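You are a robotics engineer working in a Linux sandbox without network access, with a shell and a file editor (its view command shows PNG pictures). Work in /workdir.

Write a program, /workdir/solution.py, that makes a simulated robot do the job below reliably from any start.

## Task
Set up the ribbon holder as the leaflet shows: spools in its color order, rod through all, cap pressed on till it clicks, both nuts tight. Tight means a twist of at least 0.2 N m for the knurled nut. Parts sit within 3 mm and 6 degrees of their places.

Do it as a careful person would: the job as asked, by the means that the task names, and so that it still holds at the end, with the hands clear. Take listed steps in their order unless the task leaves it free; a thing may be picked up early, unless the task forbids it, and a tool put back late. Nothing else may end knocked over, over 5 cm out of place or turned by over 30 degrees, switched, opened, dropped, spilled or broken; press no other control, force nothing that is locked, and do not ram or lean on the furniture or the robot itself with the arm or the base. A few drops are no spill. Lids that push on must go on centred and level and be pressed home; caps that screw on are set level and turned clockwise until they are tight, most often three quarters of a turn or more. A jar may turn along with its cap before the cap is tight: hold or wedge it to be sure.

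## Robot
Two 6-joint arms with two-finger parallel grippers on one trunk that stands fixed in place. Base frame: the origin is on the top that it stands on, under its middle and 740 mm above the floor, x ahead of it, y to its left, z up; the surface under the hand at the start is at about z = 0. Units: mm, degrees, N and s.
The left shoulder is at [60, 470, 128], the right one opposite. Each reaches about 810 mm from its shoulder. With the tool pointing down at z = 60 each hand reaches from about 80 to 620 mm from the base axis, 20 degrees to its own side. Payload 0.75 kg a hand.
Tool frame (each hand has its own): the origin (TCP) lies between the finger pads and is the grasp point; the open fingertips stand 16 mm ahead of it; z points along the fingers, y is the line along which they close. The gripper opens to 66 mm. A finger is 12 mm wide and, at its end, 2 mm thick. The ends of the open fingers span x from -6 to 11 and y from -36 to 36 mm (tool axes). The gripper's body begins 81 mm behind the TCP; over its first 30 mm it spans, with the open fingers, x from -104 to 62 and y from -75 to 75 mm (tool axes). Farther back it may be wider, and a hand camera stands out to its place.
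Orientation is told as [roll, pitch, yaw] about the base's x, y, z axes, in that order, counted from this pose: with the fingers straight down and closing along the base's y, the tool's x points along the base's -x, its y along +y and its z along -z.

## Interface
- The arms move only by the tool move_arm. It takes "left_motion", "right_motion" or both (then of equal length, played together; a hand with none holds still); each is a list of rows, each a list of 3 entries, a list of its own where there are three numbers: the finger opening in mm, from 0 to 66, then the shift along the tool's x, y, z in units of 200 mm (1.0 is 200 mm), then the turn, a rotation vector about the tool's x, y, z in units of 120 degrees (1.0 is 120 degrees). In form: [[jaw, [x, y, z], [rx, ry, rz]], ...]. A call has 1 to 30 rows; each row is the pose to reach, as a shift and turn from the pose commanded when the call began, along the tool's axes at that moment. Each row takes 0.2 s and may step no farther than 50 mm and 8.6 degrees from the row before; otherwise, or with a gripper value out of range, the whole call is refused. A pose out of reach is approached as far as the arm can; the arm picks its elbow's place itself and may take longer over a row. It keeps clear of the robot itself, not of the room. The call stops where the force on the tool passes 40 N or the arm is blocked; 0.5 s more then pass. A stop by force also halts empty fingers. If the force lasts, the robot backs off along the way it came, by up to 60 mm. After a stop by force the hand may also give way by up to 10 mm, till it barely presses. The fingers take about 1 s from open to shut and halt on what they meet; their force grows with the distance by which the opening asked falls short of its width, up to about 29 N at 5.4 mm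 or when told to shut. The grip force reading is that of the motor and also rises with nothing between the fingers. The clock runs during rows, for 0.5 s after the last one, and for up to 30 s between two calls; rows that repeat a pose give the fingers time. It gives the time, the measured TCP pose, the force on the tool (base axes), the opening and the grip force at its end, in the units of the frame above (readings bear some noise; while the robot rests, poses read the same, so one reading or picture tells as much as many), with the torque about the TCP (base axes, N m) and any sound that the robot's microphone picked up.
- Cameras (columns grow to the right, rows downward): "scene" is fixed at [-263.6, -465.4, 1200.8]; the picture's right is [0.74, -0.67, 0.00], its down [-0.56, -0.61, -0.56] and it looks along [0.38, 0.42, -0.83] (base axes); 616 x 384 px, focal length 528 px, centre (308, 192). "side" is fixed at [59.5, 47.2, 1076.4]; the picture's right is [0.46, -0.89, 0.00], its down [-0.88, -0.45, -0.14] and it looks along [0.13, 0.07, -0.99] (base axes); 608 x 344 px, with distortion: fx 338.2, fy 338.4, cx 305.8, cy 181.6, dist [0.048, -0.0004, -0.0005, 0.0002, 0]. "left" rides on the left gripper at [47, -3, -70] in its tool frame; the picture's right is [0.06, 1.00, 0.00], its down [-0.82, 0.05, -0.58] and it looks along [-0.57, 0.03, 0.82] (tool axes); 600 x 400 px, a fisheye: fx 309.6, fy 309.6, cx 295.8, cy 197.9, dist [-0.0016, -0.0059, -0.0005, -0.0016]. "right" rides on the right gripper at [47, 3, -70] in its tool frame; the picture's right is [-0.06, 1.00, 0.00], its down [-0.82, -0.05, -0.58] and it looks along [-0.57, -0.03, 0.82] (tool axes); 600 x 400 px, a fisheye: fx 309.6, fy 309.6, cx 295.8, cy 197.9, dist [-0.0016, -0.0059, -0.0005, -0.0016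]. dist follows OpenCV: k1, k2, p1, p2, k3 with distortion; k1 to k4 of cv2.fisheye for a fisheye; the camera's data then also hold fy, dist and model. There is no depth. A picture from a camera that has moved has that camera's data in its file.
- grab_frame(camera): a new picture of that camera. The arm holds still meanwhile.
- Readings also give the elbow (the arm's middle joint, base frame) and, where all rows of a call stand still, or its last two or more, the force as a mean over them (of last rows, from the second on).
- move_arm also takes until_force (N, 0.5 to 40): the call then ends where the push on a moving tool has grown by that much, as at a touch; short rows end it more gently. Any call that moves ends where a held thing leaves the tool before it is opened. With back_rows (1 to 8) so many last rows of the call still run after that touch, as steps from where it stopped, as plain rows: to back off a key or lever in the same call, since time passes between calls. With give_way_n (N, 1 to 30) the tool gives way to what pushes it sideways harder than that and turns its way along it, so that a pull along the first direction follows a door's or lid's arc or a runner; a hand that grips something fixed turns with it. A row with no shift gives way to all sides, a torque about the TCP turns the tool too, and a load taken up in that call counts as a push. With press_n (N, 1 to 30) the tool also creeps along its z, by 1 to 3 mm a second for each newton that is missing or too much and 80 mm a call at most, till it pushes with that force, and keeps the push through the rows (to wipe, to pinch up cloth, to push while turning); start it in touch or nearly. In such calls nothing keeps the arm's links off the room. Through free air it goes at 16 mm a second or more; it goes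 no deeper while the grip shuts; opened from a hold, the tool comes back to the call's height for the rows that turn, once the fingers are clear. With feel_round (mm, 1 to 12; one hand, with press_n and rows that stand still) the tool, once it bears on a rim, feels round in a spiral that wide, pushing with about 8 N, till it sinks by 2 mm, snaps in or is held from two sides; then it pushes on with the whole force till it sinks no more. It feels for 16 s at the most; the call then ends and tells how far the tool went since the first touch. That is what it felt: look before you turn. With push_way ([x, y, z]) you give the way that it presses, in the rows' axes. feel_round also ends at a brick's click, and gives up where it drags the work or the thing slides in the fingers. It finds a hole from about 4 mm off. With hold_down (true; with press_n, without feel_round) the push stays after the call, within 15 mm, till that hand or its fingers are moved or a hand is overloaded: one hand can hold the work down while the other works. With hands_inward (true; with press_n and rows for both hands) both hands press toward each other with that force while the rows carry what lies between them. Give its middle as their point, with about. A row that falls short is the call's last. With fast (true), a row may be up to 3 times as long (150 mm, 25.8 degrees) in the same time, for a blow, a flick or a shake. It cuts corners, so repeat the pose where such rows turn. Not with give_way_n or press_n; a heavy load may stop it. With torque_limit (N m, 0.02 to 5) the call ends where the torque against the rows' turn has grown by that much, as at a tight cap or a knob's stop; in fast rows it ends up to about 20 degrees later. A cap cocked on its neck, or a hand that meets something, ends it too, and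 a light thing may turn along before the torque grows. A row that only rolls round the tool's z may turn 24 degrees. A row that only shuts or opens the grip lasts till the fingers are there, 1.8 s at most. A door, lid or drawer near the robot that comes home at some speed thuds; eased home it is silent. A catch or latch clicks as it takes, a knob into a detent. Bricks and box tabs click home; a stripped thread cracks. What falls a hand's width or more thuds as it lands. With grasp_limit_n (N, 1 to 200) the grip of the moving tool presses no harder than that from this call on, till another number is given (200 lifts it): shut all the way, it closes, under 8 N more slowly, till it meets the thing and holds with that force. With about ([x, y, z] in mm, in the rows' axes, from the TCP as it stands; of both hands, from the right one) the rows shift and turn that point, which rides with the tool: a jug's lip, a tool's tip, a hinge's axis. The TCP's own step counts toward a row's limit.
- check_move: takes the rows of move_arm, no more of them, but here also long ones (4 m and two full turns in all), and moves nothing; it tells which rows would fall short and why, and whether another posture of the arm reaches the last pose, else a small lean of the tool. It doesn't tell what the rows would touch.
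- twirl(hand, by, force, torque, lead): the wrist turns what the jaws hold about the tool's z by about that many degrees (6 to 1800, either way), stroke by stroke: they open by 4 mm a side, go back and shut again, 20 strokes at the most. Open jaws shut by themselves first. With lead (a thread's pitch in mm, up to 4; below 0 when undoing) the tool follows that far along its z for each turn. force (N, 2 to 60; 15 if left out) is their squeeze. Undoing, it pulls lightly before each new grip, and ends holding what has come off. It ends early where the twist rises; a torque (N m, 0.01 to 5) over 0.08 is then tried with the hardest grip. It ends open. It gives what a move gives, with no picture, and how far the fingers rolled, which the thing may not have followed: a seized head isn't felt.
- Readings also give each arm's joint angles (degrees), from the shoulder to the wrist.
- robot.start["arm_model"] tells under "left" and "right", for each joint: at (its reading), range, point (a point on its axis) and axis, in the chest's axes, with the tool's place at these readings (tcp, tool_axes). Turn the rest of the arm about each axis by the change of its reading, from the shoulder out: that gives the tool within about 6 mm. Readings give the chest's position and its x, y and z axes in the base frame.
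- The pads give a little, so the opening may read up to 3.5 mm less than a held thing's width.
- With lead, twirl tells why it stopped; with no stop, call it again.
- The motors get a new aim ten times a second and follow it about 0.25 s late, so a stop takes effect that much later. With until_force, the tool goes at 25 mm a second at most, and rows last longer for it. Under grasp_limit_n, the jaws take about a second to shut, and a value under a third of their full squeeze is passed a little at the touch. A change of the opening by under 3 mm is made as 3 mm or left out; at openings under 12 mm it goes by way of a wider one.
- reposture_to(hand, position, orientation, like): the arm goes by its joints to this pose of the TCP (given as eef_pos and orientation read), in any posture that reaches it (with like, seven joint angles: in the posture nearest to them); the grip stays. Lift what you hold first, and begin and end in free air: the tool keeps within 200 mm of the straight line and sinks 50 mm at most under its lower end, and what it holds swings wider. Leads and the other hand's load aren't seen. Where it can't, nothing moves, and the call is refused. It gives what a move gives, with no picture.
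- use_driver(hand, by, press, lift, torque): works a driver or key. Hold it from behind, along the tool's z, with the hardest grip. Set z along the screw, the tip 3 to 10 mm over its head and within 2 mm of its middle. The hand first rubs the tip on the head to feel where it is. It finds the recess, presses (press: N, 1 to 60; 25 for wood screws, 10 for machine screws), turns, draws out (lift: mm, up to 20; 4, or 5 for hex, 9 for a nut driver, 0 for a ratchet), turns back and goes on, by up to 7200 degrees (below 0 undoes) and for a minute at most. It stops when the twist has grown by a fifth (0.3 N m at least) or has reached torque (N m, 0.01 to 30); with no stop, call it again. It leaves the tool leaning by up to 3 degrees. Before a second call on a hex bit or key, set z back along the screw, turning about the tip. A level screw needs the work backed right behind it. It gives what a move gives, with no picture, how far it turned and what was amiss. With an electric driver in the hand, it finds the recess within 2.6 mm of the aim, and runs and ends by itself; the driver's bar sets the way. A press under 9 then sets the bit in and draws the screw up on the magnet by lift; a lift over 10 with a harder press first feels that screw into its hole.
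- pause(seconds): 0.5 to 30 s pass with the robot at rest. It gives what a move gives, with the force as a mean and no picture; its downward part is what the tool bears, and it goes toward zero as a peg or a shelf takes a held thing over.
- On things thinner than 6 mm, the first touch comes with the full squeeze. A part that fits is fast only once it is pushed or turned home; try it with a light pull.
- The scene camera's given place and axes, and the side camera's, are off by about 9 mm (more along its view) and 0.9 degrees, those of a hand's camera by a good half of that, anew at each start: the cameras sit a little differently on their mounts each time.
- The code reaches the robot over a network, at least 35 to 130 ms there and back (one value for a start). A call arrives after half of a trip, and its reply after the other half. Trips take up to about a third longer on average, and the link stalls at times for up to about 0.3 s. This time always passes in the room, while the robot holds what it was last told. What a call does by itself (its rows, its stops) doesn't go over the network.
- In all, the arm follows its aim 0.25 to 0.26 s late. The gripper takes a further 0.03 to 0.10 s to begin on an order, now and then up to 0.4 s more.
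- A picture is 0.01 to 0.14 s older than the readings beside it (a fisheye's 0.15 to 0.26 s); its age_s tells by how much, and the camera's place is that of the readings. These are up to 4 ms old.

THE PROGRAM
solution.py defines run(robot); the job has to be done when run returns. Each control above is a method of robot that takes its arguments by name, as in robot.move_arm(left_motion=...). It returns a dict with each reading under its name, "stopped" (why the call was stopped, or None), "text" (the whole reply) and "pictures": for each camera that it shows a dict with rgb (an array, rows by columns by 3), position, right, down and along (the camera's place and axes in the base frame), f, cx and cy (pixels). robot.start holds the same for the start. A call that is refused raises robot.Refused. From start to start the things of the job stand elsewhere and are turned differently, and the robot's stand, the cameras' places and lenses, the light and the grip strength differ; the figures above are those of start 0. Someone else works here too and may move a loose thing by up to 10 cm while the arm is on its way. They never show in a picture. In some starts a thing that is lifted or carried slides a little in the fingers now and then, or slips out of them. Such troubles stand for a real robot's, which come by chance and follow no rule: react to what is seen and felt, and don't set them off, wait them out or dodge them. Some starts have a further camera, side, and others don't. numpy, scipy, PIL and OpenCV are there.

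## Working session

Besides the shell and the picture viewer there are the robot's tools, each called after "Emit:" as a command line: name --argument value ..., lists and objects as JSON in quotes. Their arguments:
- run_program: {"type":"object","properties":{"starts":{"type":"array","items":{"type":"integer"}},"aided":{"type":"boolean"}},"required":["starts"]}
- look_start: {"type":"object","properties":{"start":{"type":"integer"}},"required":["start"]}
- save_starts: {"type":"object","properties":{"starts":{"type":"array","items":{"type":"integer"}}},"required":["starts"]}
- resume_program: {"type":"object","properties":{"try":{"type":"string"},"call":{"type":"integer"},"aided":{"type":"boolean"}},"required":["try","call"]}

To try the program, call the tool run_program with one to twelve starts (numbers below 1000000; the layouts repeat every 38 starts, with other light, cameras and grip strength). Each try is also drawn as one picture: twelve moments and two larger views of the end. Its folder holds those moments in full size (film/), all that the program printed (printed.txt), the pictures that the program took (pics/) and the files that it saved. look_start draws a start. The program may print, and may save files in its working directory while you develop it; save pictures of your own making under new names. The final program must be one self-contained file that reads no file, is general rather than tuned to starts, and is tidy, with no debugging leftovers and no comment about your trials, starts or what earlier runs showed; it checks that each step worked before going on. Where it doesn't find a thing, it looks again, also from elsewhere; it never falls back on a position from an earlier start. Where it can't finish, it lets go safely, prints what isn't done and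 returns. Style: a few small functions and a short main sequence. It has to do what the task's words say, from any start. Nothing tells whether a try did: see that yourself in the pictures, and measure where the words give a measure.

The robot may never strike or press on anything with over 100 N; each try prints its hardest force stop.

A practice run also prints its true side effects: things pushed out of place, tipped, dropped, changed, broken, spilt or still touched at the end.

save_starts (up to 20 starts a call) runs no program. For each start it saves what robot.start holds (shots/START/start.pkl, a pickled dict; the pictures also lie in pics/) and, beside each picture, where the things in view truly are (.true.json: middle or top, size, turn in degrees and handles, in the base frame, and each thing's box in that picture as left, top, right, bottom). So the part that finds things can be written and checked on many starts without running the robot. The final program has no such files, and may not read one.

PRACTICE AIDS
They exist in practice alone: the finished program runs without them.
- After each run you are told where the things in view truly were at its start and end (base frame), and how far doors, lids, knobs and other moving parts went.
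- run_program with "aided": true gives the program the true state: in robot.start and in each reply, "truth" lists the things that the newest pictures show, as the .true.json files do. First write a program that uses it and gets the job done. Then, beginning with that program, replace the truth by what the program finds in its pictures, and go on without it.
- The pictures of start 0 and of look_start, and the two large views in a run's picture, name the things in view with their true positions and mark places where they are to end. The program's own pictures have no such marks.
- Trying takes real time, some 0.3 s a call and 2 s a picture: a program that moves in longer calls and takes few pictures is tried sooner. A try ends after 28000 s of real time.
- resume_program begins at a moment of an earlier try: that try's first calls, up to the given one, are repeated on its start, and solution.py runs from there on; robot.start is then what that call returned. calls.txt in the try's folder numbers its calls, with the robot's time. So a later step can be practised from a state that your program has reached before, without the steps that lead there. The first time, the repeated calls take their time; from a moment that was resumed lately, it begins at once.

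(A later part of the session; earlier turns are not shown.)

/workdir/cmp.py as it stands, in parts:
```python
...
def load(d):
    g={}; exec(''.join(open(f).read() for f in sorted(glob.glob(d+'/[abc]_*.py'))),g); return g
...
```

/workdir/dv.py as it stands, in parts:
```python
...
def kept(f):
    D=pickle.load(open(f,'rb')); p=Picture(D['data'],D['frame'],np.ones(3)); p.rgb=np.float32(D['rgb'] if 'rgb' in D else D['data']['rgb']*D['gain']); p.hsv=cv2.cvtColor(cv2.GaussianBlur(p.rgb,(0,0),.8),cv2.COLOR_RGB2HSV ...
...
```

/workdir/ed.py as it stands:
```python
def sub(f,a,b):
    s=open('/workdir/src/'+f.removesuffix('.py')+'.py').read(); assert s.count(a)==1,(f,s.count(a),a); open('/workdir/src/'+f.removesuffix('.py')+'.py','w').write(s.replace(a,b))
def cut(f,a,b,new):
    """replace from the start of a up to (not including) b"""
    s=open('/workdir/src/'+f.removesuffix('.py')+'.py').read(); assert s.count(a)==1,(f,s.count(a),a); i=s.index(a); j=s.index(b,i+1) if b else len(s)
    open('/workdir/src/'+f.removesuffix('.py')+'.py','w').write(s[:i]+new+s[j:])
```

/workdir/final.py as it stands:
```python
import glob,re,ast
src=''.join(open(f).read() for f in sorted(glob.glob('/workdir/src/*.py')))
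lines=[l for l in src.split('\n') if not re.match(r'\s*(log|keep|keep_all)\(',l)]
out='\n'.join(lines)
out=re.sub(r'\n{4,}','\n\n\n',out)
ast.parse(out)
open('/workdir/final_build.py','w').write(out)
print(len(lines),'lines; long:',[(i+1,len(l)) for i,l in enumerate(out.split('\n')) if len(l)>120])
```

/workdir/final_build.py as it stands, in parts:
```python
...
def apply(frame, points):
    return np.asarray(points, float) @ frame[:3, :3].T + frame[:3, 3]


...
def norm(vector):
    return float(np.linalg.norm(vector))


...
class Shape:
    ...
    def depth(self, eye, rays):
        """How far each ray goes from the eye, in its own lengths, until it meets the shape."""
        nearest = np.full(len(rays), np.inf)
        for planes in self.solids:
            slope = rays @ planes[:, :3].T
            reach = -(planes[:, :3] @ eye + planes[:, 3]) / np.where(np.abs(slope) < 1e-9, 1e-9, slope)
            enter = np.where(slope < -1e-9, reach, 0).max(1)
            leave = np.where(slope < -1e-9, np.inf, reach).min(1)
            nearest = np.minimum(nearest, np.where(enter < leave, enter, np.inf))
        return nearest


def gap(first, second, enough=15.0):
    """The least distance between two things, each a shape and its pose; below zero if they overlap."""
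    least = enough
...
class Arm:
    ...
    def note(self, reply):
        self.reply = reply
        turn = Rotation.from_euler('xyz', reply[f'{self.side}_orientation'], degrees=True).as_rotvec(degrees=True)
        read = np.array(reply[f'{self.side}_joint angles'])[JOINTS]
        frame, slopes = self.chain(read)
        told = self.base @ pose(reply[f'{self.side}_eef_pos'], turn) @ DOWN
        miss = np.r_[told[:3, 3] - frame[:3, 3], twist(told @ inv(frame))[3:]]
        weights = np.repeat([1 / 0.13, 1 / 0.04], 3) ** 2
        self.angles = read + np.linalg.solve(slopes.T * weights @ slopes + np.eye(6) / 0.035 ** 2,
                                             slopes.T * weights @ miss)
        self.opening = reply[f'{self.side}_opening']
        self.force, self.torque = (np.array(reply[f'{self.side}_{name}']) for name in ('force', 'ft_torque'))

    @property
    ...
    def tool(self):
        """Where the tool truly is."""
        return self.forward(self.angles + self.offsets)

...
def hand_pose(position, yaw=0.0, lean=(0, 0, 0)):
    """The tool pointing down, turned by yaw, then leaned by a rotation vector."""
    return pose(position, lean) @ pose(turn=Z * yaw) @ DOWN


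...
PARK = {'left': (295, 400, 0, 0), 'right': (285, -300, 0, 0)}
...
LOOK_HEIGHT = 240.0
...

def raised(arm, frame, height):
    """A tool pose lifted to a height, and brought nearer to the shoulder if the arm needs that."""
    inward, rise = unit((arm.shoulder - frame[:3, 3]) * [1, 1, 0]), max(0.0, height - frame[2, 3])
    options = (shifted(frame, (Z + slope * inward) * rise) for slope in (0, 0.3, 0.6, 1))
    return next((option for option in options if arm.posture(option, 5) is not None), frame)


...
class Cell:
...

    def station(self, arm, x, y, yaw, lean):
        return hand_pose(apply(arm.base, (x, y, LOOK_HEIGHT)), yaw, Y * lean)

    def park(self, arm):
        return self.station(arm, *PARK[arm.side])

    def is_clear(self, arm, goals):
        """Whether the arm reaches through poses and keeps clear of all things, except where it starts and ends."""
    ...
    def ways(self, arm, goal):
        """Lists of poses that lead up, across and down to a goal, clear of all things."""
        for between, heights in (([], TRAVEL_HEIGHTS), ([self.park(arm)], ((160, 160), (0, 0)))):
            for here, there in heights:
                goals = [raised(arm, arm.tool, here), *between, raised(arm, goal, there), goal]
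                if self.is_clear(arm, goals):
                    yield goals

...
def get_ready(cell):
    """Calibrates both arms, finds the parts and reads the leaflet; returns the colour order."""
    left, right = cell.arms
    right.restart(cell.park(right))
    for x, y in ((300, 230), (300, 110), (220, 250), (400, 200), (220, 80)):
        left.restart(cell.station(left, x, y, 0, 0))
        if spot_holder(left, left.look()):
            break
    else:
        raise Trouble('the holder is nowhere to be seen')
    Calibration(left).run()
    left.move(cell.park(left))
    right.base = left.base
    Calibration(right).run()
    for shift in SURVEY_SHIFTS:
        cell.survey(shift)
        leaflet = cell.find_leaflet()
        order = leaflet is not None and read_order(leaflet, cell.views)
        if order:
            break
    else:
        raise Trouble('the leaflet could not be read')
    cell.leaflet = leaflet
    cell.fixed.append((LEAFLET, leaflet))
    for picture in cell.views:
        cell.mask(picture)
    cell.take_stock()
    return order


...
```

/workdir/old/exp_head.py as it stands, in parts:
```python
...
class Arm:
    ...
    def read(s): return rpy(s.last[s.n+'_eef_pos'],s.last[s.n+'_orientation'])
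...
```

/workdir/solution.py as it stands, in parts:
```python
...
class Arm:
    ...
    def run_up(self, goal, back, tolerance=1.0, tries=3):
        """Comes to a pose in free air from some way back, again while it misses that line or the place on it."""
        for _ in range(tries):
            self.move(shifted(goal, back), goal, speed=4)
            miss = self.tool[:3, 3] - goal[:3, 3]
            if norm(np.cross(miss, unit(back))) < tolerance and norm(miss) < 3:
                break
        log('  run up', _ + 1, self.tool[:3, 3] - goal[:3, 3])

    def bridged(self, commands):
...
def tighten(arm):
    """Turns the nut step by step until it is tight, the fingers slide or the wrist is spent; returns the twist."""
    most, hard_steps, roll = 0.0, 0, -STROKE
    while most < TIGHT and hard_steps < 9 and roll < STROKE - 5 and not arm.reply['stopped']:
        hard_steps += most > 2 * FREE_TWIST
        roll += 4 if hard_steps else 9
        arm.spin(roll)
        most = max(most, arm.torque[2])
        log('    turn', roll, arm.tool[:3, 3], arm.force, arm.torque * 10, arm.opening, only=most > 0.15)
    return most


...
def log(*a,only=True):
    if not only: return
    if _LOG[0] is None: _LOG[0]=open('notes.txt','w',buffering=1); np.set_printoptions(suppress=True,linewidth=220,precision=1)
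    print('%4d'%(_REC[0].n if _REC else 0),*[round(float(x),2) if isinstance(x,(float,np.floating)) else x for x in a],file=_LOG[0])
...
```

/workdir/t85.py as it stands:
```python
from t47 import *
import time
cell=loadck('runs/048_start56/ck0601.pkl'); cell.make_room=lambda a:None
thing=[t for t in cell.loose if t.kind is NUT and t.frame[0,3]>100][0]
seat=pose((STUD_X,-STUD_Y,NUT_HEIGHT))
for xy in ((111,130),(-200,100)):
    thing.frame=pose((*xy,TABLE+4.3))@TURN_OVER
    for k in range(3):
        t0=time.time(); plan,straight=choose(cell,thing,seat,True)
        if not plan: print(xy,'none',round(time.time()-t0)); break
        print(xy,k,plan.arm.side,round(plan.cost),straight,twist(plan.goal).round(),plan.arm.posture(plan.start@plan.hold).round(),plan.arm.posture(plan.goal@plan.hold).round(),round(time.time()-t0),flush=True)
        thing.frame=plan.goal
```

```bash
cd /workdir && python - <<'EOF'
from ed import *
sub('e_arm',"        log('  run up', _ + 1, self.tool[:3, 3] - goal[:3, 3])\n","        log('  run up', self.tool[:3, 3] - goal[:3, 3])\n")
EOF
cat > lint.py <<'EOF'
import ast,sys,builtins,collections
src=open('final_build.py').read(); T=ast.parse(src)
loads=collections.Counter(n.id for n in ast.walk(T) if isinstance(n,ast.Name) and isinstance(n.ctx,ast.Load))
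attrs=collections.Counter(n.attr for n in ast.walk(T) if isinstance(n,ast.Attribute) and isinstance(n.ctx,ast.Load))
stores={n.id for n in ast.walk(T) if isinstance(n,ast.Name) and isinstance(n.ctx,ast.Store)}|{n.name for n in ast.walk(T) if isinstance(n,(ast.FunctionDef,ast.ClassDef,ast.ExceptHandler))}|{a.arg for a in ast.walk(T) if isinstance(a,ast.arg)}|{(a.asname or a.name) for a in ast.walk(T) if isinstance(a,ast.alias)}
print('undefined',[n for n in loads if n not in stores and not hasattr(builtins,n)])
print('unused',[n for n in stores if n and not loads[n] and not attrs[n] and n not in('_','run','__init__')])
print('unused attrs',{n.attr for n in ast.walk(T) if isinstance(n,ast.Attribute) and isinstance(n.ctx,ast.Store) and not attrs[n.attr]})
for f in ast.walk(T):
    if isinstance(f,ast.FunctionDef):
        L={n.id for n in ast.walk(f) if isinstance(n,ast.Name) and isinstance(n.ctx,ast.Load)}
        S={n.id for n in ast.walk(f) if isinstance(n,ast.Name) and isinstance(n.ctx,ast.Store)}|{a.arg for a in f.args.args}
        if S-L-{'_'}: print(f.name,S-L-{'_'})
EOF
python final.py && python lint.py && grep -n "log(\|keep(" final_build.py; rm -rf old/src_053; cp -r src old/src_053; cp final_build.py solution.py; python -c "import solution"
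```

```text
1932 lines; long: []
undefined []
unused []
unused attrs {'force'}
station {'self'}
```

```bash
cd /workdir && python - <<'EOF'
from ed import *
sub('e_arm',"""        self.opening = reply[f'{self.side}_opening']
        self.force, self.torque = (np.array(reply[f'{self.side}_{name}']) for name in ('force', 'ft_torque'))
""","""        self.opening, self.torque = reply[f'{self.side}_opening'], reply[f'{self.side}_ft_torque']
""")
sub('i_steps',"arm.torque * 10","np.array(arm.torque) * 10")
sub('g_cell',"""    def station(self, arm, x, y, yaw, lean):
        return hand_pose(apply(arm.base, (x, y, LOOK_HEIGHT)), yaw, Y * lean)

""","")
sub('g_cell',"""def raised(arm""","""def station(arm, x, y, yaw, lean):
    return hand_pose(apply(arm.base, (x, y, LOOK_HEIGHT)), yaw, Y * lean)


def raised(arm""")
s=open('src/g_cell.py').read().replace('self.station(','station(').replace('cell.station(','station('); open('src/g_cell.py','w').write(s)
open('rec.py','a').write("\nArm.force=property(lambda s: np.array(s.reply[s.side+'_force']))\n")
EOF
grep -n "station(" src/*.py exp*.py rec.py | cut -c1-150; python final.py && python lint.py; rm -rf old/src_053; cp -r src old/src_053; cp final_build.py solution.py; python -c "import solution"; head -30 solution.py; cat sm.sh
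```

```text
src/g_cell.py:32:def station(arm, x, y, yaw, lean):
src/g_cell.py:79:        return station(arm, *PARK[arm.side])
src/g_cell.py:156:                    self.travel(arm, station(arm, x + shift[0], y + shift[1], yaw, lean))
src/g_cell.py:235:        left.restart(station(left, x, y, 0, 0))
1932 lines; long: []
undefined []
unused []
unused attrs set()
park {'self'}
import re
from collections import namedtuple
from contextlib import suppress
from copy import copy
from functools import lru_cache
from itertools import product

import cv2
import numpy as np
from scipy.ndimage import gaussian_filter1d
from scipy.spatial import ConvexHull
from scipy.spatial.transform import Rotation

# ---------------------------------------------------------------- poses (4 x 4; mm and degrees)

X, Y, Z = np.eye(3)
DOWN = np.diag([-1.0, 1.0, -1.0, 1.0])


def pose(shift=(0, 0, 0), turn=(0, 0, 0)):
    """The pose with this position and rotation vector."""
    result = np.eye(4)
    result[:3, :3] = cv2.Rodrigues(np.radians(np.asarray(turn, float)))[0]
    result[:3, 3] = shift
    return result


def twist(frame):
    """Position and rotation vector of a pose, as six numbers."""
    return np.r_[frame[:3, 3], Rotation.from_matrix(frame[:3, :3]).as_rotvec(degrees=True)]
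#!/bin/bash
for d in runs/$1_start*; do echo "== $d $(tail -1 $d/printed.txt | cut -c1-100) $(grep CHECKPOINT $d/notes.txt | tail -1 | sed 's/.*step/step/')"; grep -E "TROUBLE|DRAG|DROP|STOPPED|AGAIN|MISS|LOOKOUT|REFUSED|thud|crack|laid|  short" $d/notes.txt | cut -c1-${2:-150} | head -${3:-14}; done
```

```bash
cd /workdir && python - <<'EOF'
from ed import *
import glob
sub('g_cell',"""    def park(self, arm):
        return station(arm, *PARK[arm.side])

""","")
sub('g_cell',"""def raised(arm""","""def park(arm):
    return station(arm, *PARK[arm.side])


def raised(arm""")
for f in glob.glob('src/*.py'):
    s=open(f).read(); open(f,'w').write(s.replace('self.park(','park(').replace('cell.park(','park('))
s=open('src/a_geometry.py').read()
open('src/a_geometry.py','w').write('''"""Sets up the ribbon holder: dividers, spools in the leaflet's order, rod, cap, guide bar and both nuts.

Both arms are first calibrated on the holder, in whose frame all poses are then kept. Parts are found, and checked in
the fingers and in their seats, by fitting their shapes to the edges in the hand cameras' pictures."""
'''+s)
sub('b_shapes',"        return nearest\n\n\n\n","        return nearest\n\n\n")
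EOF
grep -n "\.park(" exp*.py rec.py t47.py t85.py; python final.py && python lint.py; rm -rf old/src_053; cp -r src old/src_053; cp final_build.py solution.py; python -c "import solution"; grep -n -B2 "^# ----" solution.py | head -60
```

```text
1936 lines; long: []
undefined []
unused []
unused attrs set()
16-from scipy.spatial.transform import Rotation
17-
18:# ---------------------------------------------------------------- poses (4 x 4; mm and degrees)
--
71-
72-
73:# ---------------------------------------------------------------- shapes
--
174-    return least
175-
176:# ---------------------------------------------------------------- the parts
--
313-PARTS = {BAR: 1, NUT: 2, **{spool: 1 for spool in SPOOLS.values()}, ROD: 1, CAP: 1, DIVIDER: 4}
314-
315:# ---------------------------------------------------------------- pictures
--
421-
422-
423:# ---------------------------------------------------------------- fitting shapes to edges
--
638-
639-
640:# ---------------------------------------------------------------- an arm
--
904-
905-
906:# ---------------------------------------------------------------- calibration on the holder
--
992-
993-
994:# ---------------------------------------------------------------- what is where
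--
1244-
1245-
1246:# ---------------------------------------------------------------- picking and placing
--
1623-
1624-
1625:# ---------------------------------------------------------------- the steps
--
1813-
1814-
1815:# ---------------------------------------------------------------- the job
```

```bash
cd /workdir && sed -i "s|^ast.parse(out)|out=re.sub(r'\\\\n+# -----(?!.*poses)',r'\\\\n\\\\n\\\\n# -----',out)\nast.parse(out)|" final.py && cat final.py && python final.py && python lint.py && cp final_build.py solution.py && python -c "import solution" && sed -n 172,180p solution.py && md5sum solution.py
```

```text
import glob,re,ast
src=''.join(open(f).read() for f in sorted(glob.glob('/workdir/src/*.py')))
lines=[l for l in src.split('\n') if not re.match(r'\s*(log|keep|keep_all)\(',l)]
out='\n'.join(lines)
out=re.sub(r'\n{4,}','\n\n\n',out)
out=re.sub(r'\n+# -----(?!.*poses)',r'\n\n\n# -----',out)
ast.parse(out)
open('/workdir/final_build.py','w').write(out)
print(len(lines),'lines; long:',[(i+1,len(l)) for i,l in enumerate(out.split('\n')) if len(l)>120])
1936 lines; long: []
undefined []
unused []
unused attrs set()
        points = points[((points > other.bounds[0] - enough) & (points < other.bounds[1] + enough)).all(1)]
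        least = min(least, other.distances(points).min(initial=enough))
    return least


# ---------------------------------------------------------------- the parts
# The holder's frame lies on the table under the rod's middle; y runs along the rod, the studs stand at -x.

TABLE, FLOOR, RAIL_TOP, ROD_HEIGHT, WALL_TOP = -1.3, 10.0, 24.1, 39.0, 59.0
cc079804967701314c59fd1774b3b6e9  solution.py
```

Emit:
run_program --starts '[77,78,80,81,82,83,84,85,86,87]'

```text
start 77: the program ran to its end; ended at 1295 s after 844 calls; force stops 0; side effects: none; picture: runs/053_start77/film.png
truly, at the start (base frame, mm): spool divider middle [246.0, 406.0, 27.0], turned -68.0 degrees; spool divider middle [259.0, 375.0, 27.0], turned -68.0 degrees; spool divider middle [272.0, 343.0, 27.0], turned -68.0 degrees; spool divider middle [285.0, 312.0, 27.0], turned -68.0 degrees; small ribbon spool middle [170.0, -148.0, 33.0], turned 169.0 degrees; small ribbon spool middle [201.0, 14.0, 33.0], turned 169.0 degrees; small ribbon spool middle [160.0, -202.0, 33.0], turned 169.0 degrees; small ribbon spool middle [191.0, -40.0, 33.0], turned 169.0 degrees; small ribbon spool middle [180.0, -94.0, 33.0], turned 169.0 degrees; spool rod middle [352.0, -133.0, 22.0], turned -171.0 degrees; guide bar middle [434.0, 89.0, 6.0], turned 85.0 degrees; rod cap middle [364.0, 335.0, 11.0], turned -137.0 degrees; knurled nut middle [126.0, 225.0, 7.0], turned -128.0 degrees; knurled nut middle [211.0, 119.0, 7.0], turned -97.0 degrees; rod rest middle [353.0, -134.0, 12.0], turned -81.0 degrees; spool cradle middle [179.0, -94.0, 7.0], turned -101.0 degrees
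truly, at the end (base frame, mm): spool divider middle [349.0, 167.0, 34.0], turned -90.0 degrees; spool divider middle [348.0, 129.0, 34.0], turned -90.0 degrees; spool divider middle [347.0, 91.0, 34.0], turned -90.0 degrees; spool divider middle [348.0, 53.0, 34.0], turned -90.0 degrees; small ribbon spool middle [347.0, 187.0, 40.0], turned 180.0 degrees; small ribbon spool middle [350.0, 148.0, 40.0], turned 180.0 degrees; small ribbon spool middle [350.0, 109.0, 40.0], turned 180.0 degrees; small ribbon spool middle [350.0, 72.0, 40.0], turned -180.0 degrees; small ribbon spool middle [350.0, 33.0, 40.0], turned 180.0 degrees; spool rod middle [347.0, 106.0, 39.0], turned 180.0 degrees; guide bar middle [271.0, 110.0, 25.0], turned 90.0 degrees; rod cap middle [347.0, 224.0, 39.0], turned 10.0 degrees; knurled nut middle [270.0, 192.0, 37.0], turned -127.0 degrees; knurled nut middle [270.0, 28.0, 37.0], turned -120.0 degrees; divider block middle [264.0, 361.0, 8.0], turned -68.0 degrees; globe middle [268.0, -490.0, 45.0], turned -90.0 degrees
The ribbon holder is set up.

start 78: the program ran to its end; ended at 1474 s after 912 calls; force stops 0; side effects: none; picture: runs/053_start78/film.png
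truly, at the start (base frame, mm): spool divider middle [222.0, 330.0, 27.0], turned -98.0 degrees; spool divider middle [218.0, 296.0, 27.0], turned -98.0 degrees; spool divider middle [213.0, 262.0, 27.0], turned -98.0 degrees; spool divider middle [208.0, 229.0, 27.0], turned -98.0 degrees; small ribbon spool middle [162.0, -263.0, 33.0], turned -171.0 degrees; small ribbon spool middle [137.0, -100.0, 33.0], turned -171.0 degrees; small ribbon spool middle [171.0, -317.0, 33.0], turned -171.0 degrees; small ribbon spool middle [145.0, -154.0, 33.0], turned -171.0 degrees; small ribbon spool middle [154.0, -208.0, 33.0], turned -171.0 degrees; spool rod middle [382.0, -214.0, 22.0], turned 175.0 degrees; guide bar middle [420.0, 71.0, 6.0], turned 78.0 degrees; rod cap middle [447.0, 261.0, 11.0], turned -171.0 degrees; knurled nut middle [474.0, 390.0, 7.0], turned -97.0 degrees; knurled nut middle [288.0, 389.0, 7.0], turned -45.0 degrees; rod rest middle [383.0, -216.0, 12.0], turned -95.0 degrees; divider block middle [215.0, 279.0, 8.0], turned -98.0 degrees
truly, at the end (base frame, mm): spool divider middle [348.0, 167.0, 34.0], turned -90.0 degrees; spool divider middle [348.0, 129.0, 34.0], turned -90.0 degrees; spool divider middle [348.0, 91.0, 34.0], turned -90.0 degrees; spool divider middle [348.0, 53.0, 34.0], turned -90.0 degrees; small ribbon spool middle [349.0, 186.0, 40.0], turned -180.0 degrees; small ribbon spool middle [350.0, 148.0, 40.0], turned 180.0 degrees; small ribbon spool middle [350.0, 109.0, 40.0], turned -180.0 degrees; small ribbon spool middle [350.0, 72.0, 40.0], turned -180.0 degrees; small ribbon spool middle [349.0, 34.0, 40.0], turned -180.0 degrees; spool rod middle [347.0, 106.0, 39.0], turned 180.0 degrees; guide bar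 middle [271.0, 110.0, 25.0], turned -90.0 degrees; rod cap middle [348.0, 224.0, 39.0], turned 0.0 degrees; knurled nut middle [270.0, 28.0, 37.0], turned -165.0 degrees; knurled nut middle [270.0, 192.0, 37.0], turned -169.0 degrees; rod rest middle [382.0, -216.0, 12.0], turned -96.0 degrees; globe middle [268.0, -490.0, 45.0], turned -90.0 degrees
The ribbon holder is set up.

start 80: the program ran to its end; ended at 1346 s after 851 calls; force stops 0; side effects: none; picture: runs/053_start80/film.png
truly, at the start (base frame, mm): spool divider middle [146.0, 272.0, 27.0], turned -111.0 degrees; spool divider middle [133.0, 240.0, 27.0], turned -111.0 degrees; spool divider middle [121.0, 208.0, 27.0], turned -111.0 degrees; spool divider middle [109.0, 177.0, 27.0], turned -111.0 degrees; small ribbon spool middle [120.0, -137.0, 33.0], turned -174.0 degrees; small ribbon spool middle [101.0, 27.0, 33.0], turned -174.0 degrees; small ribbon spool middle [126.0, -192.0, 33.0], turned -174.0 degrees; small ribbon spool middle [107.0, -28.0, 33.0], turned -174.0 degrees; small ribbon spool middle [113.0, -82.0, 33.0], turned -174.0 degrees; spool rod middle [449.0, -188.0, 22.0], turned 177.0 degrees; guide bar middle [450.0, 72.0, 6.0], turned 96.0 degrees; rod cap middle [254.0, 276.0, 11.0], turned 149.0 degrees; knurled nut middle [436.0, 256.0, 7.0], turned -138.0 degrees; knurled nut middle [579.0, 384.0, 7.0], turned -172.0 degrees; rod rest middle [450.0, -190.0, 12.0], turned -93.0 degrees; leaflet middle [598.0, -26.0, 133.0], turned -89.0 degrees
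truly, at the end (base frame, mm): spool divider middle [348.0, 167.0, 34.0], turned -90.0 degrees; spool divider middle [348.0, 129.0, 34.0], turned -90.0 degrees; spool divider middle [348.0, 91.0, 34.0], turned -90.0 degrees; spool divider middle [348.0, 53.0, 34.0], turned -90.0 degrees; small ribbon spool middle [350.0, 185.0, 40.0], turned 180.0 degrees; small ribbon spool middle [349.0, 148.0, 40.0], turned -180.0 degrees; small ribbon spool middle [348.0, 110.0, 40.0], turned 180.0 degrees; small ribbon spool middle [349.0, 73.0, 40.0], turned 180.0 degrees; small ribbon spool middle [350.0, 34.0, 40.0], turned 180.0 degrees; spool rod middle [348.0, 106.0, 39.0], turned 180.0 degrees; guide bar middle [271.0, 110.0, 25.0], turned 90.0 degrees; rod cap middle [348.0, 224.0, 39.0], turned 0.0 degrees; knurled nut middle [270.0, 192.0, 37.0], turned 162.0 degrees; knurled nut middle [270.0, 28.0, 37.0], turned 108.0 degrees; globe middle [268.0, -490.0, 45.0], turned -90.0 degrees; rod rest middle [449.0, -190.0, 12.0], turned -93.0 degrees
The ribbon holder is set up.

start 81: the program ran to its end; ended at 1576 s after 931 calls; force stops 0; side effects: none; picture: runs/053_start81/film.png
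truly, at the start (base frame, mm): spool divider middle [155.0, 331.0, 27.0], turned -104.0 degrees; spool divider middle [147.0, 298.0, 27.0], turned -104.0 degrees; spool divider middle [139.0, 265.0, 27.0], turned -104.0 degrees; spool divider middle [131.0, 232.0, 27.0], turned -104.0 degrees; small ribbon spool middle [320.0, -299.0, 33.0], turned -178.0 degrees; small ribbon spool middle [315.0, -134.0, 33.0], turned -178.0 degrees; small ribbon spool middle [322.0, -354.0, 33.0], turned -178.0 degrees; small ribbon spool middle [317.0, -189.0, 33.0], turned -178.0 degrees; small ribbon spool middle [318.0, -244.0, 33.0], turned -178.0 degrees; spool rod middle [461.0, -127.0, 22.0], turned -174.0 degrees; guide bar middle [423.0, 141.0, 6.0], turned -81.0 degrees; rod cap middle [409.0, 308.0, 11.0], turned -135.0 degrees; knurled nut middle [512.0, 366.0, 7.0], turned -92.0 degrees; knurled nut middle [409.0, 442.0, 7.0], turned 74.0 degrees; divider block middle [143.0, 281.0, 8.0], turned -104.0 degrees; rod rest middle [462.0, -129.0, 12.0], turned -84.0 degrees
truly, at the end (base frame, mm): spool divider middle [348.0, 167.0, 34.0], turned -90.0 degrees; spool divider middle [348.0, 129.0, 34.0], turned -90.0 degrees; spool divider middle [348.0, 91.0, 34.0], turned -90.0 degrees; spool divider middle [348.0, 53.0, 34.0], turned -90.0 degrees; small ribbon spool middle [348.0, 185.0, 40.0], turned 180.0 degrees; small ribbon spool middle [349.0, 148.0, 40.0], turned 180.0 degrees; small ribbon spool middle [348.0, 109.0, 40.0], turned 180.0 degrees; small ribbon spool middle [348.0, 71.0, 40.0], turned 180.0 degrees; small ribbon spool middle [350.0, 34.0, 40.0], turned 180.0 degrees; spool rod middle [347.0, 106.0, 39.0], turned 180.0 degrees; guide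 bar middle [271.0, 110.0, 25.0], turned -90.0 degrees; rod cap middle [347.0, 224.0, 39.0], turned 17.0 degrees; knurled nut middle [270.0, 28.0, 37.0], turned -174.0 degrees; knurled nut middle [270.0, 192.0, 37.0], turned -24.0 degrees; spool cradle middle [317.0, -244.0, 7.0], turned -88.0 degrees; globe middle [268.0, -490.0, 45.0], turned -90.0 degrees
The ribbon holder is set up.

start 82: the program ran to its end; ended at 1607 s after 983 calls; force stops 0; side effects: none; picture: runs/053_start82/film.png
truly, at the start (base frame, mm): spool divider middle [266.0, 442.0, 27.0], turned -121.0 degrees; spool divider middle [249.0, 413.0, 27.0], turned -121.0 degrees; spool divider middle [232.0, 383.0, 27.0], turned -121.0 degrees; spool divider middle [214.0, 354.0, 27.0], turned -121.0 degrees; small ribbon spool middle [340.0, -243.0, 33.0], turned -157.0 degrees; small ribbon spool middle [276.0, -91.0, 33.0], turned -157.0 degrees; small ribbon spool middle [362.0, -294.0, 33.0], turned -157.0 degrees; small ribbon spool middle [298.0, -142.0, 33.0], turned -157.0 degrees; small ribbon spool middle [319.0, -193.0, 33.0], turned -157.0 degrees; spool rod middle [434.0, -103.0, 22.0], turned -178.0 degrees; guide bar middle [432.0, 138.0, 6.0], turned -104.0 degrees; rod cap middle [330.0, 288.0, 11.0], turned 168.0 degrees; knurled nut middle [443.0, 351.0, 7.0], turned 4.0 degrees; knurled nut middle [230.0, 51.0, 7.0], turned 109.0 degrees; divider block middle [240.0, 398.0, 8.0], turned -121.0 degrees; rod rest middle [434.0, -105.0, 12.0], turned -88.0 degrees
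truly, at the end (base frame, mm): spool divider middle [348.0, 103.0, 34.0], turned -90.0 degrees; spool divider middle [348.0, 141.0, 34.0], turned -90.0 degrees; spool divider middle [348.0, 179.0, 34.0], turned -90.0 degrees; spool divider middle [348.0, 217.0, 34.0], turned -90.0 degrees; small ribbon spool middle [350.0, 236.0, 40.0], turned -180.0 degrees; small ribbon spool middle [348.0, 198.0, 40.0], turned 180.0 degrees; small ribbon spool middle [349.0, 160.0, 40.0], turned 180.0 degrees; small ribbon spool middle [350.0, 123.0, 40.0], turned -180.0 degrees; small ribbon spool middle [349.0, 85.0, 40.0], turned -180.0 degrees; spool rod middle [348.0, 156.0, 39.0], turned 180.0 degrees; guide bar middle [271.0, 160.0, 25.0], turned 90.0 degrees; rod cap middle [349.0, 274.0, 39.0], turned 0.0 degrees; knurled nut middle [270.0, 242.0, 37.0], turned -65.0 degrees; knurled nut middle [270.0, 78.0, 37.0], turned -1.0 degrees; divider block middle [240.0, 397.0, 8.0], turned -121.0 degrees; globe middle [268.0, -440.0, 45.0], turned -90.0 degrees
The ribbon holder is set up.

start 83: the program ran to its end; ended at 1505 s after 897 calls; force stops 0; side effects: none; picture: runs/053_start83/film.png
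truly, at the start (base frame, mm): spool divider middle [177.0, 286.0, 27.0], turned -84.0 degrees; spool divider middle [180.0, 253.0, 27.0], turned -84.0 degrees; spool divider middle [184.0, 219.0, 27.0], turned -84.0 degrees; spool divider middle [187.0, 185.0, 27.0], turned -84.0 degrees; small ribbon spool middle [263.0, -266.0, 33.0], turned -169.0 degrees; small ribbon spool middle [232.0, -104.0, 33.0], turned -169.0 degrees; small ribbon spool middle [273.0, -320.0, 33.0], turned -169.0 degrees; small ribbon spool middle [242.0, -158.0, 33.0], turned -169.0 degrees; small ribbon spool middle [252.0, -212.0, 33.0], turned -169.0 degrees; spool rod middle [370.0, -149.0, 22.0], turned 172.0 degrees; guide bar middle [447.0, 149.0, 6.0], turned -87.0 degrees; rod cap middle [377.0, 344.0, 11.0], turned 160.0 degrees; knurled nut middle [406.0, 410.0, 7.0], turned -141.0 degrees; knurled nut middle [361.0, 470.0, 7.0], turned 110.0 degrees; divider block middle [182.0, 236.0, 8.0], turned -84.0 degrees; rod rest middle [370.0, -151.0, 12.0], turned -98.0 degrees
truly, at the end (base frame, mm): spool divider middle [348.0, 167.0, 34.0], turned -90.0 degrees; spool divider middle [349.0, 129.0, 34.0], turned -90.0 degrees; spool divider middle [348.0, 91.0, 34.0], turned -90.0 degrees; spool divider middle [348.0, 53.0, 34.0], turned -90.0 degrees; small ribbon spool middle [350.0, 185.0, 40.0], turned -180.0 degrees; small ribbon spool middle [346.0, 149.0, 40.0], turned 180.0 degrees; small ribbon spool middle [349.0, 109.0, 40.0], turned -180.0 degrees; small ribbon spool middle [350.0, 71.0, 40.0], turned 180.0 degrees; small ribbon spool middle [348.0, 35.0, 40.0], turned -180.0 degrees; spool rod middle [347.0, 106.0, 39.0], turned 180.0 degrees; guide bar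 middle [270.0, 110.0, 25.0], turned -90.0 degrees; rod cap middle [347.0, 224.0, 39.0], turned 8.0 degrees; knurled nut middle [270.0, 28.0, 37.0], turned 153.0 degrees; knurled nut middle [270.0, 192.0, 37.0], turned 36.0 degrees; spool cradle middle [251.0, -212.0, 7.0], turned -79.0 degrees; globe middle [268.0, -490.0, 45.0], turned -90.0 degrees
The ribbon holder is set up.

start 84: the program ran to its end; ended at 1443 s after 892 calls; force stops 0; side effects: none; picture: runs/053_start84/film.png
truly, at the start (base frame, mm): spool divider middle [85.0, 280.0, 27.0], turned -64.0 degrees; spool divider middle [100.0, 250.0, 27.0], turned -64.0 degrees; spool divider middle [115.0, 219.0, 27.0], turned -64.0 degrees; spool divider middle [130.0, 189.0, 27.0], turned -64.0 degrees; small ribbon spool middle [165.0, -172.0, 33.0], turned 172.0 degrees; small ribbon spool middle [187.0, -9.0, 33.0], turned 172.0 degrees; small ribbon spool middle [158.0, -227.0, 33.0], turned 172.0 degrees; small ribbon spool middle [179.0, -63.0, 33.0], turned 172.0 degrees; small ribbon spool middle [172.0, -118.0, 33.0], turned 172.0 degrees; spool rod middle [408.0, -235.0, 22.0], turned -166.0 degrees; guide bar middle [429.0, 187.0, 6.0], turned 86.0 degrees; rod cap middle [357.0, 310.0, 11.0], turned 176.0 degrees; knurled nut middle [241.0, 383.0, 7.0], turned -50.0 degrees; knurled nut middle [512.0, 314.0, 7.0], turned -44.0 degrees; leaflet middle [593.0, 49.0, 133.0], turned -87.0 degrees; spool cradle middle [171.0, -118.0, 7.0], turned -98.0 degrees
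truly, at the end (base frame, mm): spool divider middle [348.0, 167.0, 34.0], turned 90.0 degrees; spool divider middle [347.0, 129.0, 34.0], turned 90.0 degrees; spool divider middle [348.0, 91.0, 34.0], turned 90.0 degrees; spool divider middle [347.0, 53.0, 34.0], turned 90.0 degrees; small ribbon spool middle [350.0, 187.0, 40.0], turned -180.0 degrees; small ribbon spool middle [350.0, 149.0, 40.0], turned 180.0 degrees; small ribbon spool middle [348.0, 109.0, 40.0], turned -180.0 degrees; small ribbon spool middle [349.0, 72.0, 40.0], turned -180.0 degrees; small ribbon spool middle [350.0, 34.0, 40.0], turned -180.0 degrees; spool rod middle [347.0, 106.0, 39.0], turned 180.0 degrees; guide bar middle [271.0, 111.0, 25.0], turned 90.0 degrees; rod cap middle [348.0, 224.0, 39.0], turned 1.0 degrees; knurled nut middle [270.0, 192.0, 37.0], turned -114.0 degrees; knurled nut middle [270.0, 28.0, 37.0], turned 151.0 degrees; rod rest middle [409.0, -237.0, 12.0], turned -76.0 degrees; globe middle [268.0, -490.0, 45.0], turned -90.0 degrees
The ribbon holder is set up.

start 85: the program ran to its end; ended at 1541 s after 901 calls; force stops 0; side effects: none; picture: runs/053_start85/film.png
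truly, at the start (base frame, mm): spool divider middle [235.0, 346.0, 27.0], turned -104.0 degrees; spool divider middle [227.0, 313.0, 27.0], turned -104.0 degrees; spool divider middle [219.0, 280.0, 27.0], turned -104.0 degrees; spool divider middle [211.0, 247.0, 27.0], turned -104.0 degrees; small ribbon spool middle [313.0, -300.0, 33.0], turned 173.0 degrees; small ribbon spool middle [332.0, -137.0, 33.0], turned 173.0 degrees; small ribbon spool middle [307.0, -355.0, 33.0], turned 173.0 degrees; small ribbon spool middle [325.0, -191.0, 33.0], turned 173.0 degrees; small ribbon spool middle [319.0, -246.0, 33.0], turned 173.0 degrees; spool rod middle [414.0, -109.0, 22.0], turned 177.0 degrees; guide bar middle [197.0, 60.0, 6.0], turned 125.0 degrees; rod cap middle [427.0, 322.0, 11.0], turned -173.0 degrees; knurled nut middle [224.0, 191.0, 7.0], turned 170.0 degrees; knurled nut middle [434.0, 240.0, 7.0], turned 125.0 degrees; rod rest middle [415.0, -111.0, 12.0], turned -93.0 degrees; divider block middle [223.0, 297.0, 8.0], turned -104.0 degrees
truly, at the end (base frame, mm): spool divider middle [348.0, 167.0, 34.0], turned -90.0 degrees; spool divider middle [347.0, 129.0, 34.0], turned -90.0 degrees; spool divider middle [348.0, 91.0, 34.0], turned -90.0 degrees; spool divider middle [348.0, 53.0, 34.0], turned -90.0 degrees; small ribbon spool middle [350.0, 187.0, 40.0], turned 180.0 degrees; small ribbon spool middle [349.0, 148.0, 40.0], turned 180.0 degrees; small ribbon spool middle [350.0, 110.0, 40.0], turned -180.0 degrees; small ribbon spool middle [346.0, 72.0, 40.0], turned 180.0 degrees; small ribbon spool middle [349.0, 35.0, 40.0], turned -180.0 degrees; spool rod middle [347.0, 106.0, 39.0], turned -180.0 degrees; guide bar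 middle [271.0, 110.0, 25.0], turned 90.0 degrees; knurled nut middle [270.0, 192.0, 37.0], turned 55.0 degrees; knurled nut middle [270.0, 28.0, 37.0], turned 112.0 degrees; spool cradle middle [318.0, -246.0, 7.0], turned -97.0 degrees; divider block middle [223.0, 297.0, 8.0], turned -104.0 degrees; globe middle [268.0, -490.0, 45.0], turned -90.0 degrees
The ribbon holder is set up.

start 86: the program ran to its end; ended at 1841 s after 1123 calls; force stops 0; side effects: none; picture: runs/053_start86/film.png
truly, at the start (base frame, mm): spool divider middle [246.0, 385.0, 27.0], turned -56.0 degrees; spool divider middle [265.0, 357.0, 27.0], turned -56.0 degrees; spool divider middle [284.0, 329.0, 27.0], turned -56.0 degrees; spool divider middle [303.0, 300.0, 27.0], turned -56.0 degrees; small ribbon spool middle [349.0, -272.0, 33.0], turned 179.0 degrees; small ribbon spool middle [353.0, -107.0, 33.0], turned 179.0 degrees; small ribbon spool middle [348.0, -327.0, 33.0], turned 179.0 degrees; small ribbon spool middle [352.0, -162.0, 33.0], turned 179.0 degrees; small ribbon spool middle [351.0, -217.0, 33.0], turned 179.0 degrees; spool rod middle [454.0, -190.0, 22.0], turned 178.0 degrees; guide bar middle [423.0, 43.0, 6.0], turned -85.0 degrees; rod cap middle [472.0, 247.0, 11.0], turned -152.0 degrees; knurled nut middle [231.0, 102.0, 7.0], turned -173.0 degrees; knurled nut middle [215.0, -21.0, 7.0], turned -145.0 degrees; divider block middle [275.0, 343.0, 8.0], turned -56.0 degrees; spool cradle middle [349.0, -217.0, 7.0], turned -91.0 degrees
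truly, at the end (base frame, mm): spool divider middle [348.0, 167.0, 34.0], turned -90.0 degrees; spool divider middle [348.0, 129.0, 34.0], turned -90.0 degrees; spool divider middle [348.0, 91.0, 34.0], turned -90.0 degrees; spool divider middle [348.0, 53.0, 34.0], turned -90.0 degrees; small ribbon spool middle [350.0, 185.0, 40.0], turned -180.0 degrees; small ribbon spool middle [349.0, 147.0, 40.0], turned -180.0 degrees; small ribbon spool middle [348.0, 110.0, 40.0], turned 180.0 degrees; small ribbon spool middle [348.0, 71.0, 40.0], turned 180.0 degrees; small ribbon spool middle [349.0, 34.0, 40.0], turned -179.0 degrees; spool rod middle [347.0, 106.0, 39.0], turned 180.0 degrees; guide bar middle [271.0, 110.0, 25.0], turned 90.0 degrees; knurled nut middle [270.0, 192.0, 37.0], turned 94.0 degrees; knurled nut middle [270.0, 28.0, 37.0], turned 163.0 degrees; divider block middle [272.0, 346.0, 8.0], turned -55.0 degrees; spool cradle middle [349.0, -217.0, 7.0], turned -91.0 degrees; globe middle [268.0, -490.0, 45.0], turned -90.0 degrees
The ribbon holder is set up.

start 87: the program ran to its end; ended at 1488 s after 952 calls; force stops 0; side effects: none; picture: runs/053_start87/film.png
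truly, at the start (base frame, mm): spool divider middle [251.0, 438.0, 27.0], turned -107.0 degrees; spool divider middle [240.0, 406.0, 27.0], turned -107.0 degrees; spool divider middle [230.0, 373.0, 27.0], turned -107.0 degrees; spool divider middle [220.0, 341.0, 27.0], turned -107.0 degrees; small ribbon spool middle [265.0, -166.0, 33.0], turned 170.0 degrees; small ribbon spool middle [294.0, -4.0, 33.0], turned 170.0 degrees; small ribbon spool middle [255.0, -220.0, 33.0], turned 170.0 degrees; small ribbon spool middle [284.0, -58.0, 33.0], turned 170.0 degrees; small ribbon spool middle [275.0, -112.0, 33.0], turned 170.0 degrees; spool rod middle [389.0, -145.0, 22.0], turned 170.0 degrees; guide bar middle [427.0, 346.0, 6.0], turned 84.0 degrees; rod cap middle [357.0, 366.0, 11.0], turned -149.0 degrees; knurled nut middle [428.0, 177.0, 7.0], turned -133.0 degrees; knurled nut middle [450.0, 576.0, 7.0], turned -169.0 degrees; pocket wheel middle [389.0, -535.0, 13.0], turned -90.0 degrees; globe collar middle [418.0, -395.0, 8.0], turned -90.0 degrees
truly, at the end (base frame, mm): spool divider middle [347.0, 229.0, 34.0], turned -90.0 degrees; spool divider middle [348.0, 267.0, 34.0], turned -90.0 degrees; spool divider middle [348.0, 191.0, 34.0], turned -90.0 degrees; spool divider middle [348.0, 153.0, 34.0], turned -90.0 degrees; small ribbon spool middle [349.0, 285.0, 40.0], turned 180.0 degrees; small ribbon spool middle [347.0, 247.0, 40.0], turned 180.0 degrees; small ribbon spool middle [347.0, 210.0, 40.0], turned 180.0 degrees; small ribbon spool middle [350.0, 172.0, 40.0], turned 180.0 degrees; small ribbon spool middle [349.0, 134.0, 40.0], turned 180.0 degrees; spool rod middle [348.0, 206.0, 39.0], turned 180.0 degrees; guide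 bar middle [270.0, 209.0, 25.0], turned -90.0 degrees; rod cap middle [348.0, 324.0, 39.0], turned 5.0 degrees; knurled nut middle [270.0, 128.0, 37.0], turned -161.0 degrees; knurled nut middle [270.0, 292.0, 37.0], turned 72.0 degrees; globe middle [268.0, -390.0, 45.0], turned -90.0 degrees; divider block middle [235.0, 390.0, 8.0], turned -108.0 degrees
The ribbon holder is set up.
```

```bash
cd /workdir && md5sum solution.py final_build.py && ls runs/053_start85 && ls runs/053_start85/film | head -20 && ls runs/053_start85/pics | tail -5 && head -5 runs/053_start85/calls.txt | cut -c1-250 && tail -30 runs/053_start85/calls.txt | cut -c1-250
```

```text
cc079804967701314c59fd1774b3b6e9  solution.py
cc079804967701314c59fd1774b3b6e9  final_build.py
calls.txt
film
film.png
pics
printed.txt
solution.py
00_0s.png
01_39s.png
02_91s.png
03_135s.png
04_233s.png
05_338s.png
06_532s.png
07_759s.png
08_938s.png
09_1099s.png
10_1354s.png
11_1541s.png
947_left.png
952_left.json
952_left.png
957_left.json
957_left.png
1 2.1 s reposture_to
2 3.3 s reposture_to
3 4.5 s pause
4 4.6 s grab_frame
5 7.7 s move_arm
872 1501.7 s check_move
873 1502.0 s check_move
874 1505.0 s move_arm
875 1506.2 s pause
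876 1506.3 s grab_frame
877 1509.5 s check_move
878 1509.6 s check_move
879 1511.4 s move_arm
880 1512.6 s pause
881 1512.7 s grab_frame
882 1515.9 s check_move
883 1516.0 s check_move
884 1517.8 s move_arm
885 1519.0 s pause
886 1519.1 s grab_frame
887 1522.4 s check_move
888 1522.5 s check_move
889 1524.4 s move_arm
890 1525.6 s pause
891 1525.7 s grab_frame
892 1529.0 s check_move
893 1529.1 s check_move
894 1530.9 s move_arm
895 1532.1 s pause
896 1532.3 s grab_frame
897 1534.0 s move_arm
898 1534.3 s check_move
899 1539.0 s move_arm
900 1539.1 s check_move
901 1540.8 s move_arm
```

View /workdir/runs/053_start85/film.png

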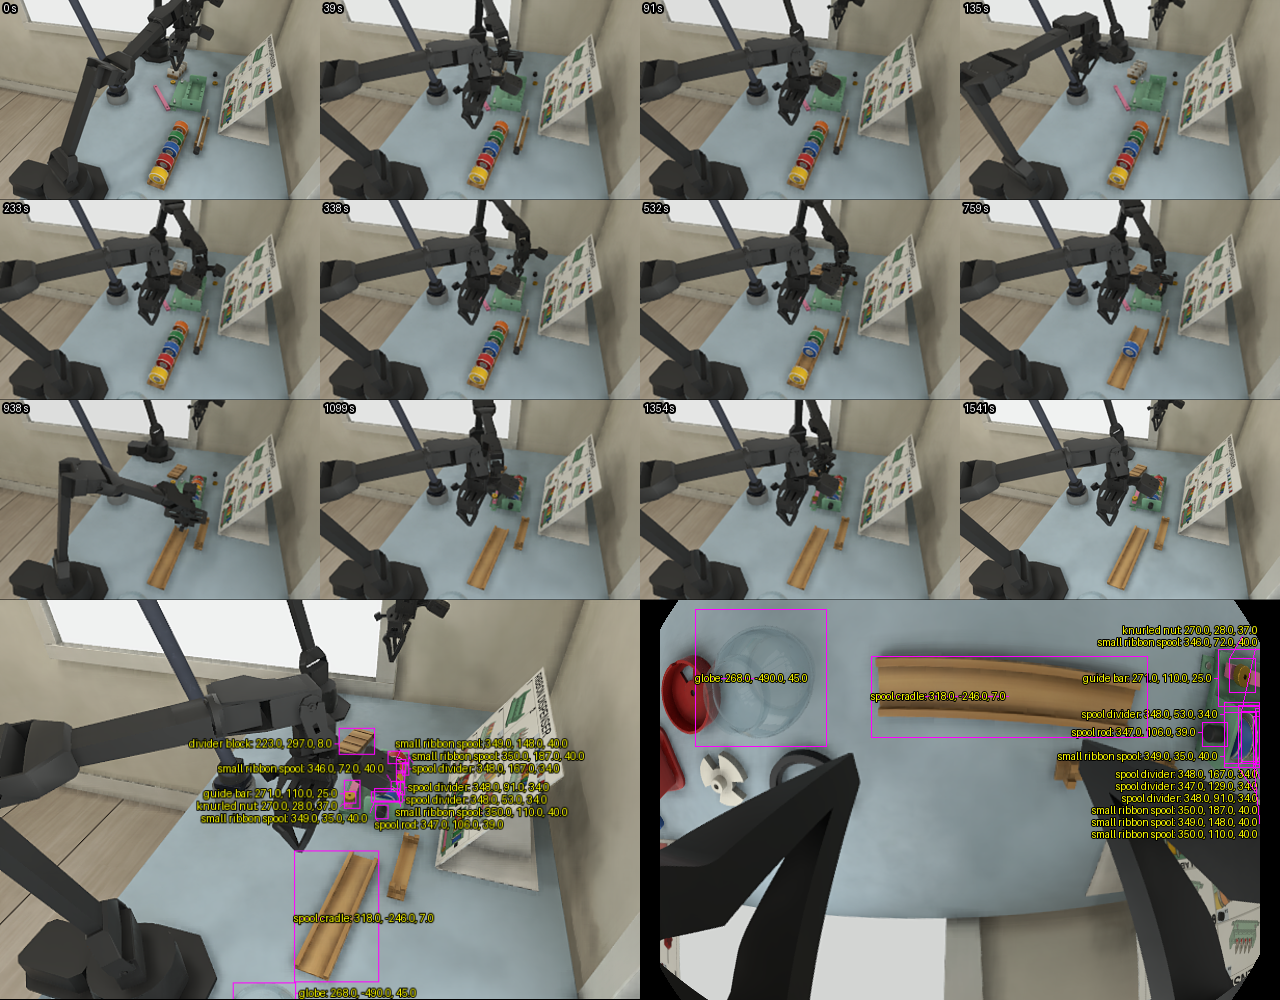

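```bash
cd /workdir && cat runs/053_start85/pics/957_left.json | cut -c1-600; echo; ls runs/053_start85/pics | wc -l; cat > t95.py <<'EOF'
import glob,json,sys,re,numpy as np,cv2
run=sys.argv[1]; only=sys.argv[2:] 
def cams(d):
    out=[]
    for f in glob.glob(d+'/pics/*.json'):
        m=re.match(r'(\d+)_(left|right)\.json',f.split('/')[-1])
        if m: out.append((int(m[1]),f[:-5]+'.png',json.load(open(f))))
    return sorted(out,key=lambda e:e[0])
def view(e,target,half,size):
    J=e[2]; R=np.array([J['right'],J['down'],J['along']]); p=np.array(J['position'])
    z=target-p; d=np.linalg.norm(z); z/=d; x=np.array([0,-1.,0]); x-=z*(x@z); x/=np.linalg.norm(x); y=np.cross(z,x)
    u,v=np.meshgrid(np.linspace(-half[0],half[0],size[0]),np.linspace(-half[1],half[1],size[1]))
    L=(z*d+u[...,None]*x+v[...,None]*y)@R.T; r=np.hypot(L[...,0],L[...,1]); a=np.arctan2(r,L[...,2])
    return cv2.remap(cv2.imread(e[1]),np.float32(J['cx']+J['f']*a*L[...,0]/r),np.float32(J['cy']+J['f']*a*L[...,1]/r),cv2.INTER_CUBIC)
rows=[]
for d in sorted(glob.glob(f'runs/{run}_start*')):
    n=int(d.split('start')[1])
    if only and str(n) not in only: continue
    C=cams(d); hy={6:160,20:160,11:210}.get(n%38,110)
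    early=[e for e in C[:45] if abs(e[2]['position'][0]-300)<60 and abs(e[2]['position'][1]-150)<40 and e[2]['position'][2]>280] or C[:45]
    a=view(early[-1],np.array([530.,hy-60,70]),(260,110),(520,220))
    b=view(C[-5],np.array([325.,hy+60,40]),(110,95),(300,220)); c=view(C[-3],np.array([325.,hy,40]),(190,110),(380,220))
    r=np.hstack([a,b,c]); r=np.clip(r*(130/np.median(r)),0,255).astype(np.uint8); cv2.putText(r,str(n),(3,20),0,.7,(255,255,0),2); rows.append(r)
cv2.imwrite('v/a.png',np.vstack(rows[:5]))
if rows[5:]: cv2.imwrite('v/b.png',np.vstack(rows[5:]))
EOF
python t95.py 053
```

```text
{"position": [344.6, 80.4, 162.6], "right": [0.9972, 0.0685, -0.0318], "down": [0.0734, -0.78, 0.6215], "along": [0.0178, -0.6221, -0.7828], "f": 309.6, "cx": 295.8, "cy": 197.9, "fy": 309.6, "dist": [-0.0016, -0.0059, -0.0005, -0.0016], "model": "fisheye", "age_s": 0.168}

244
```

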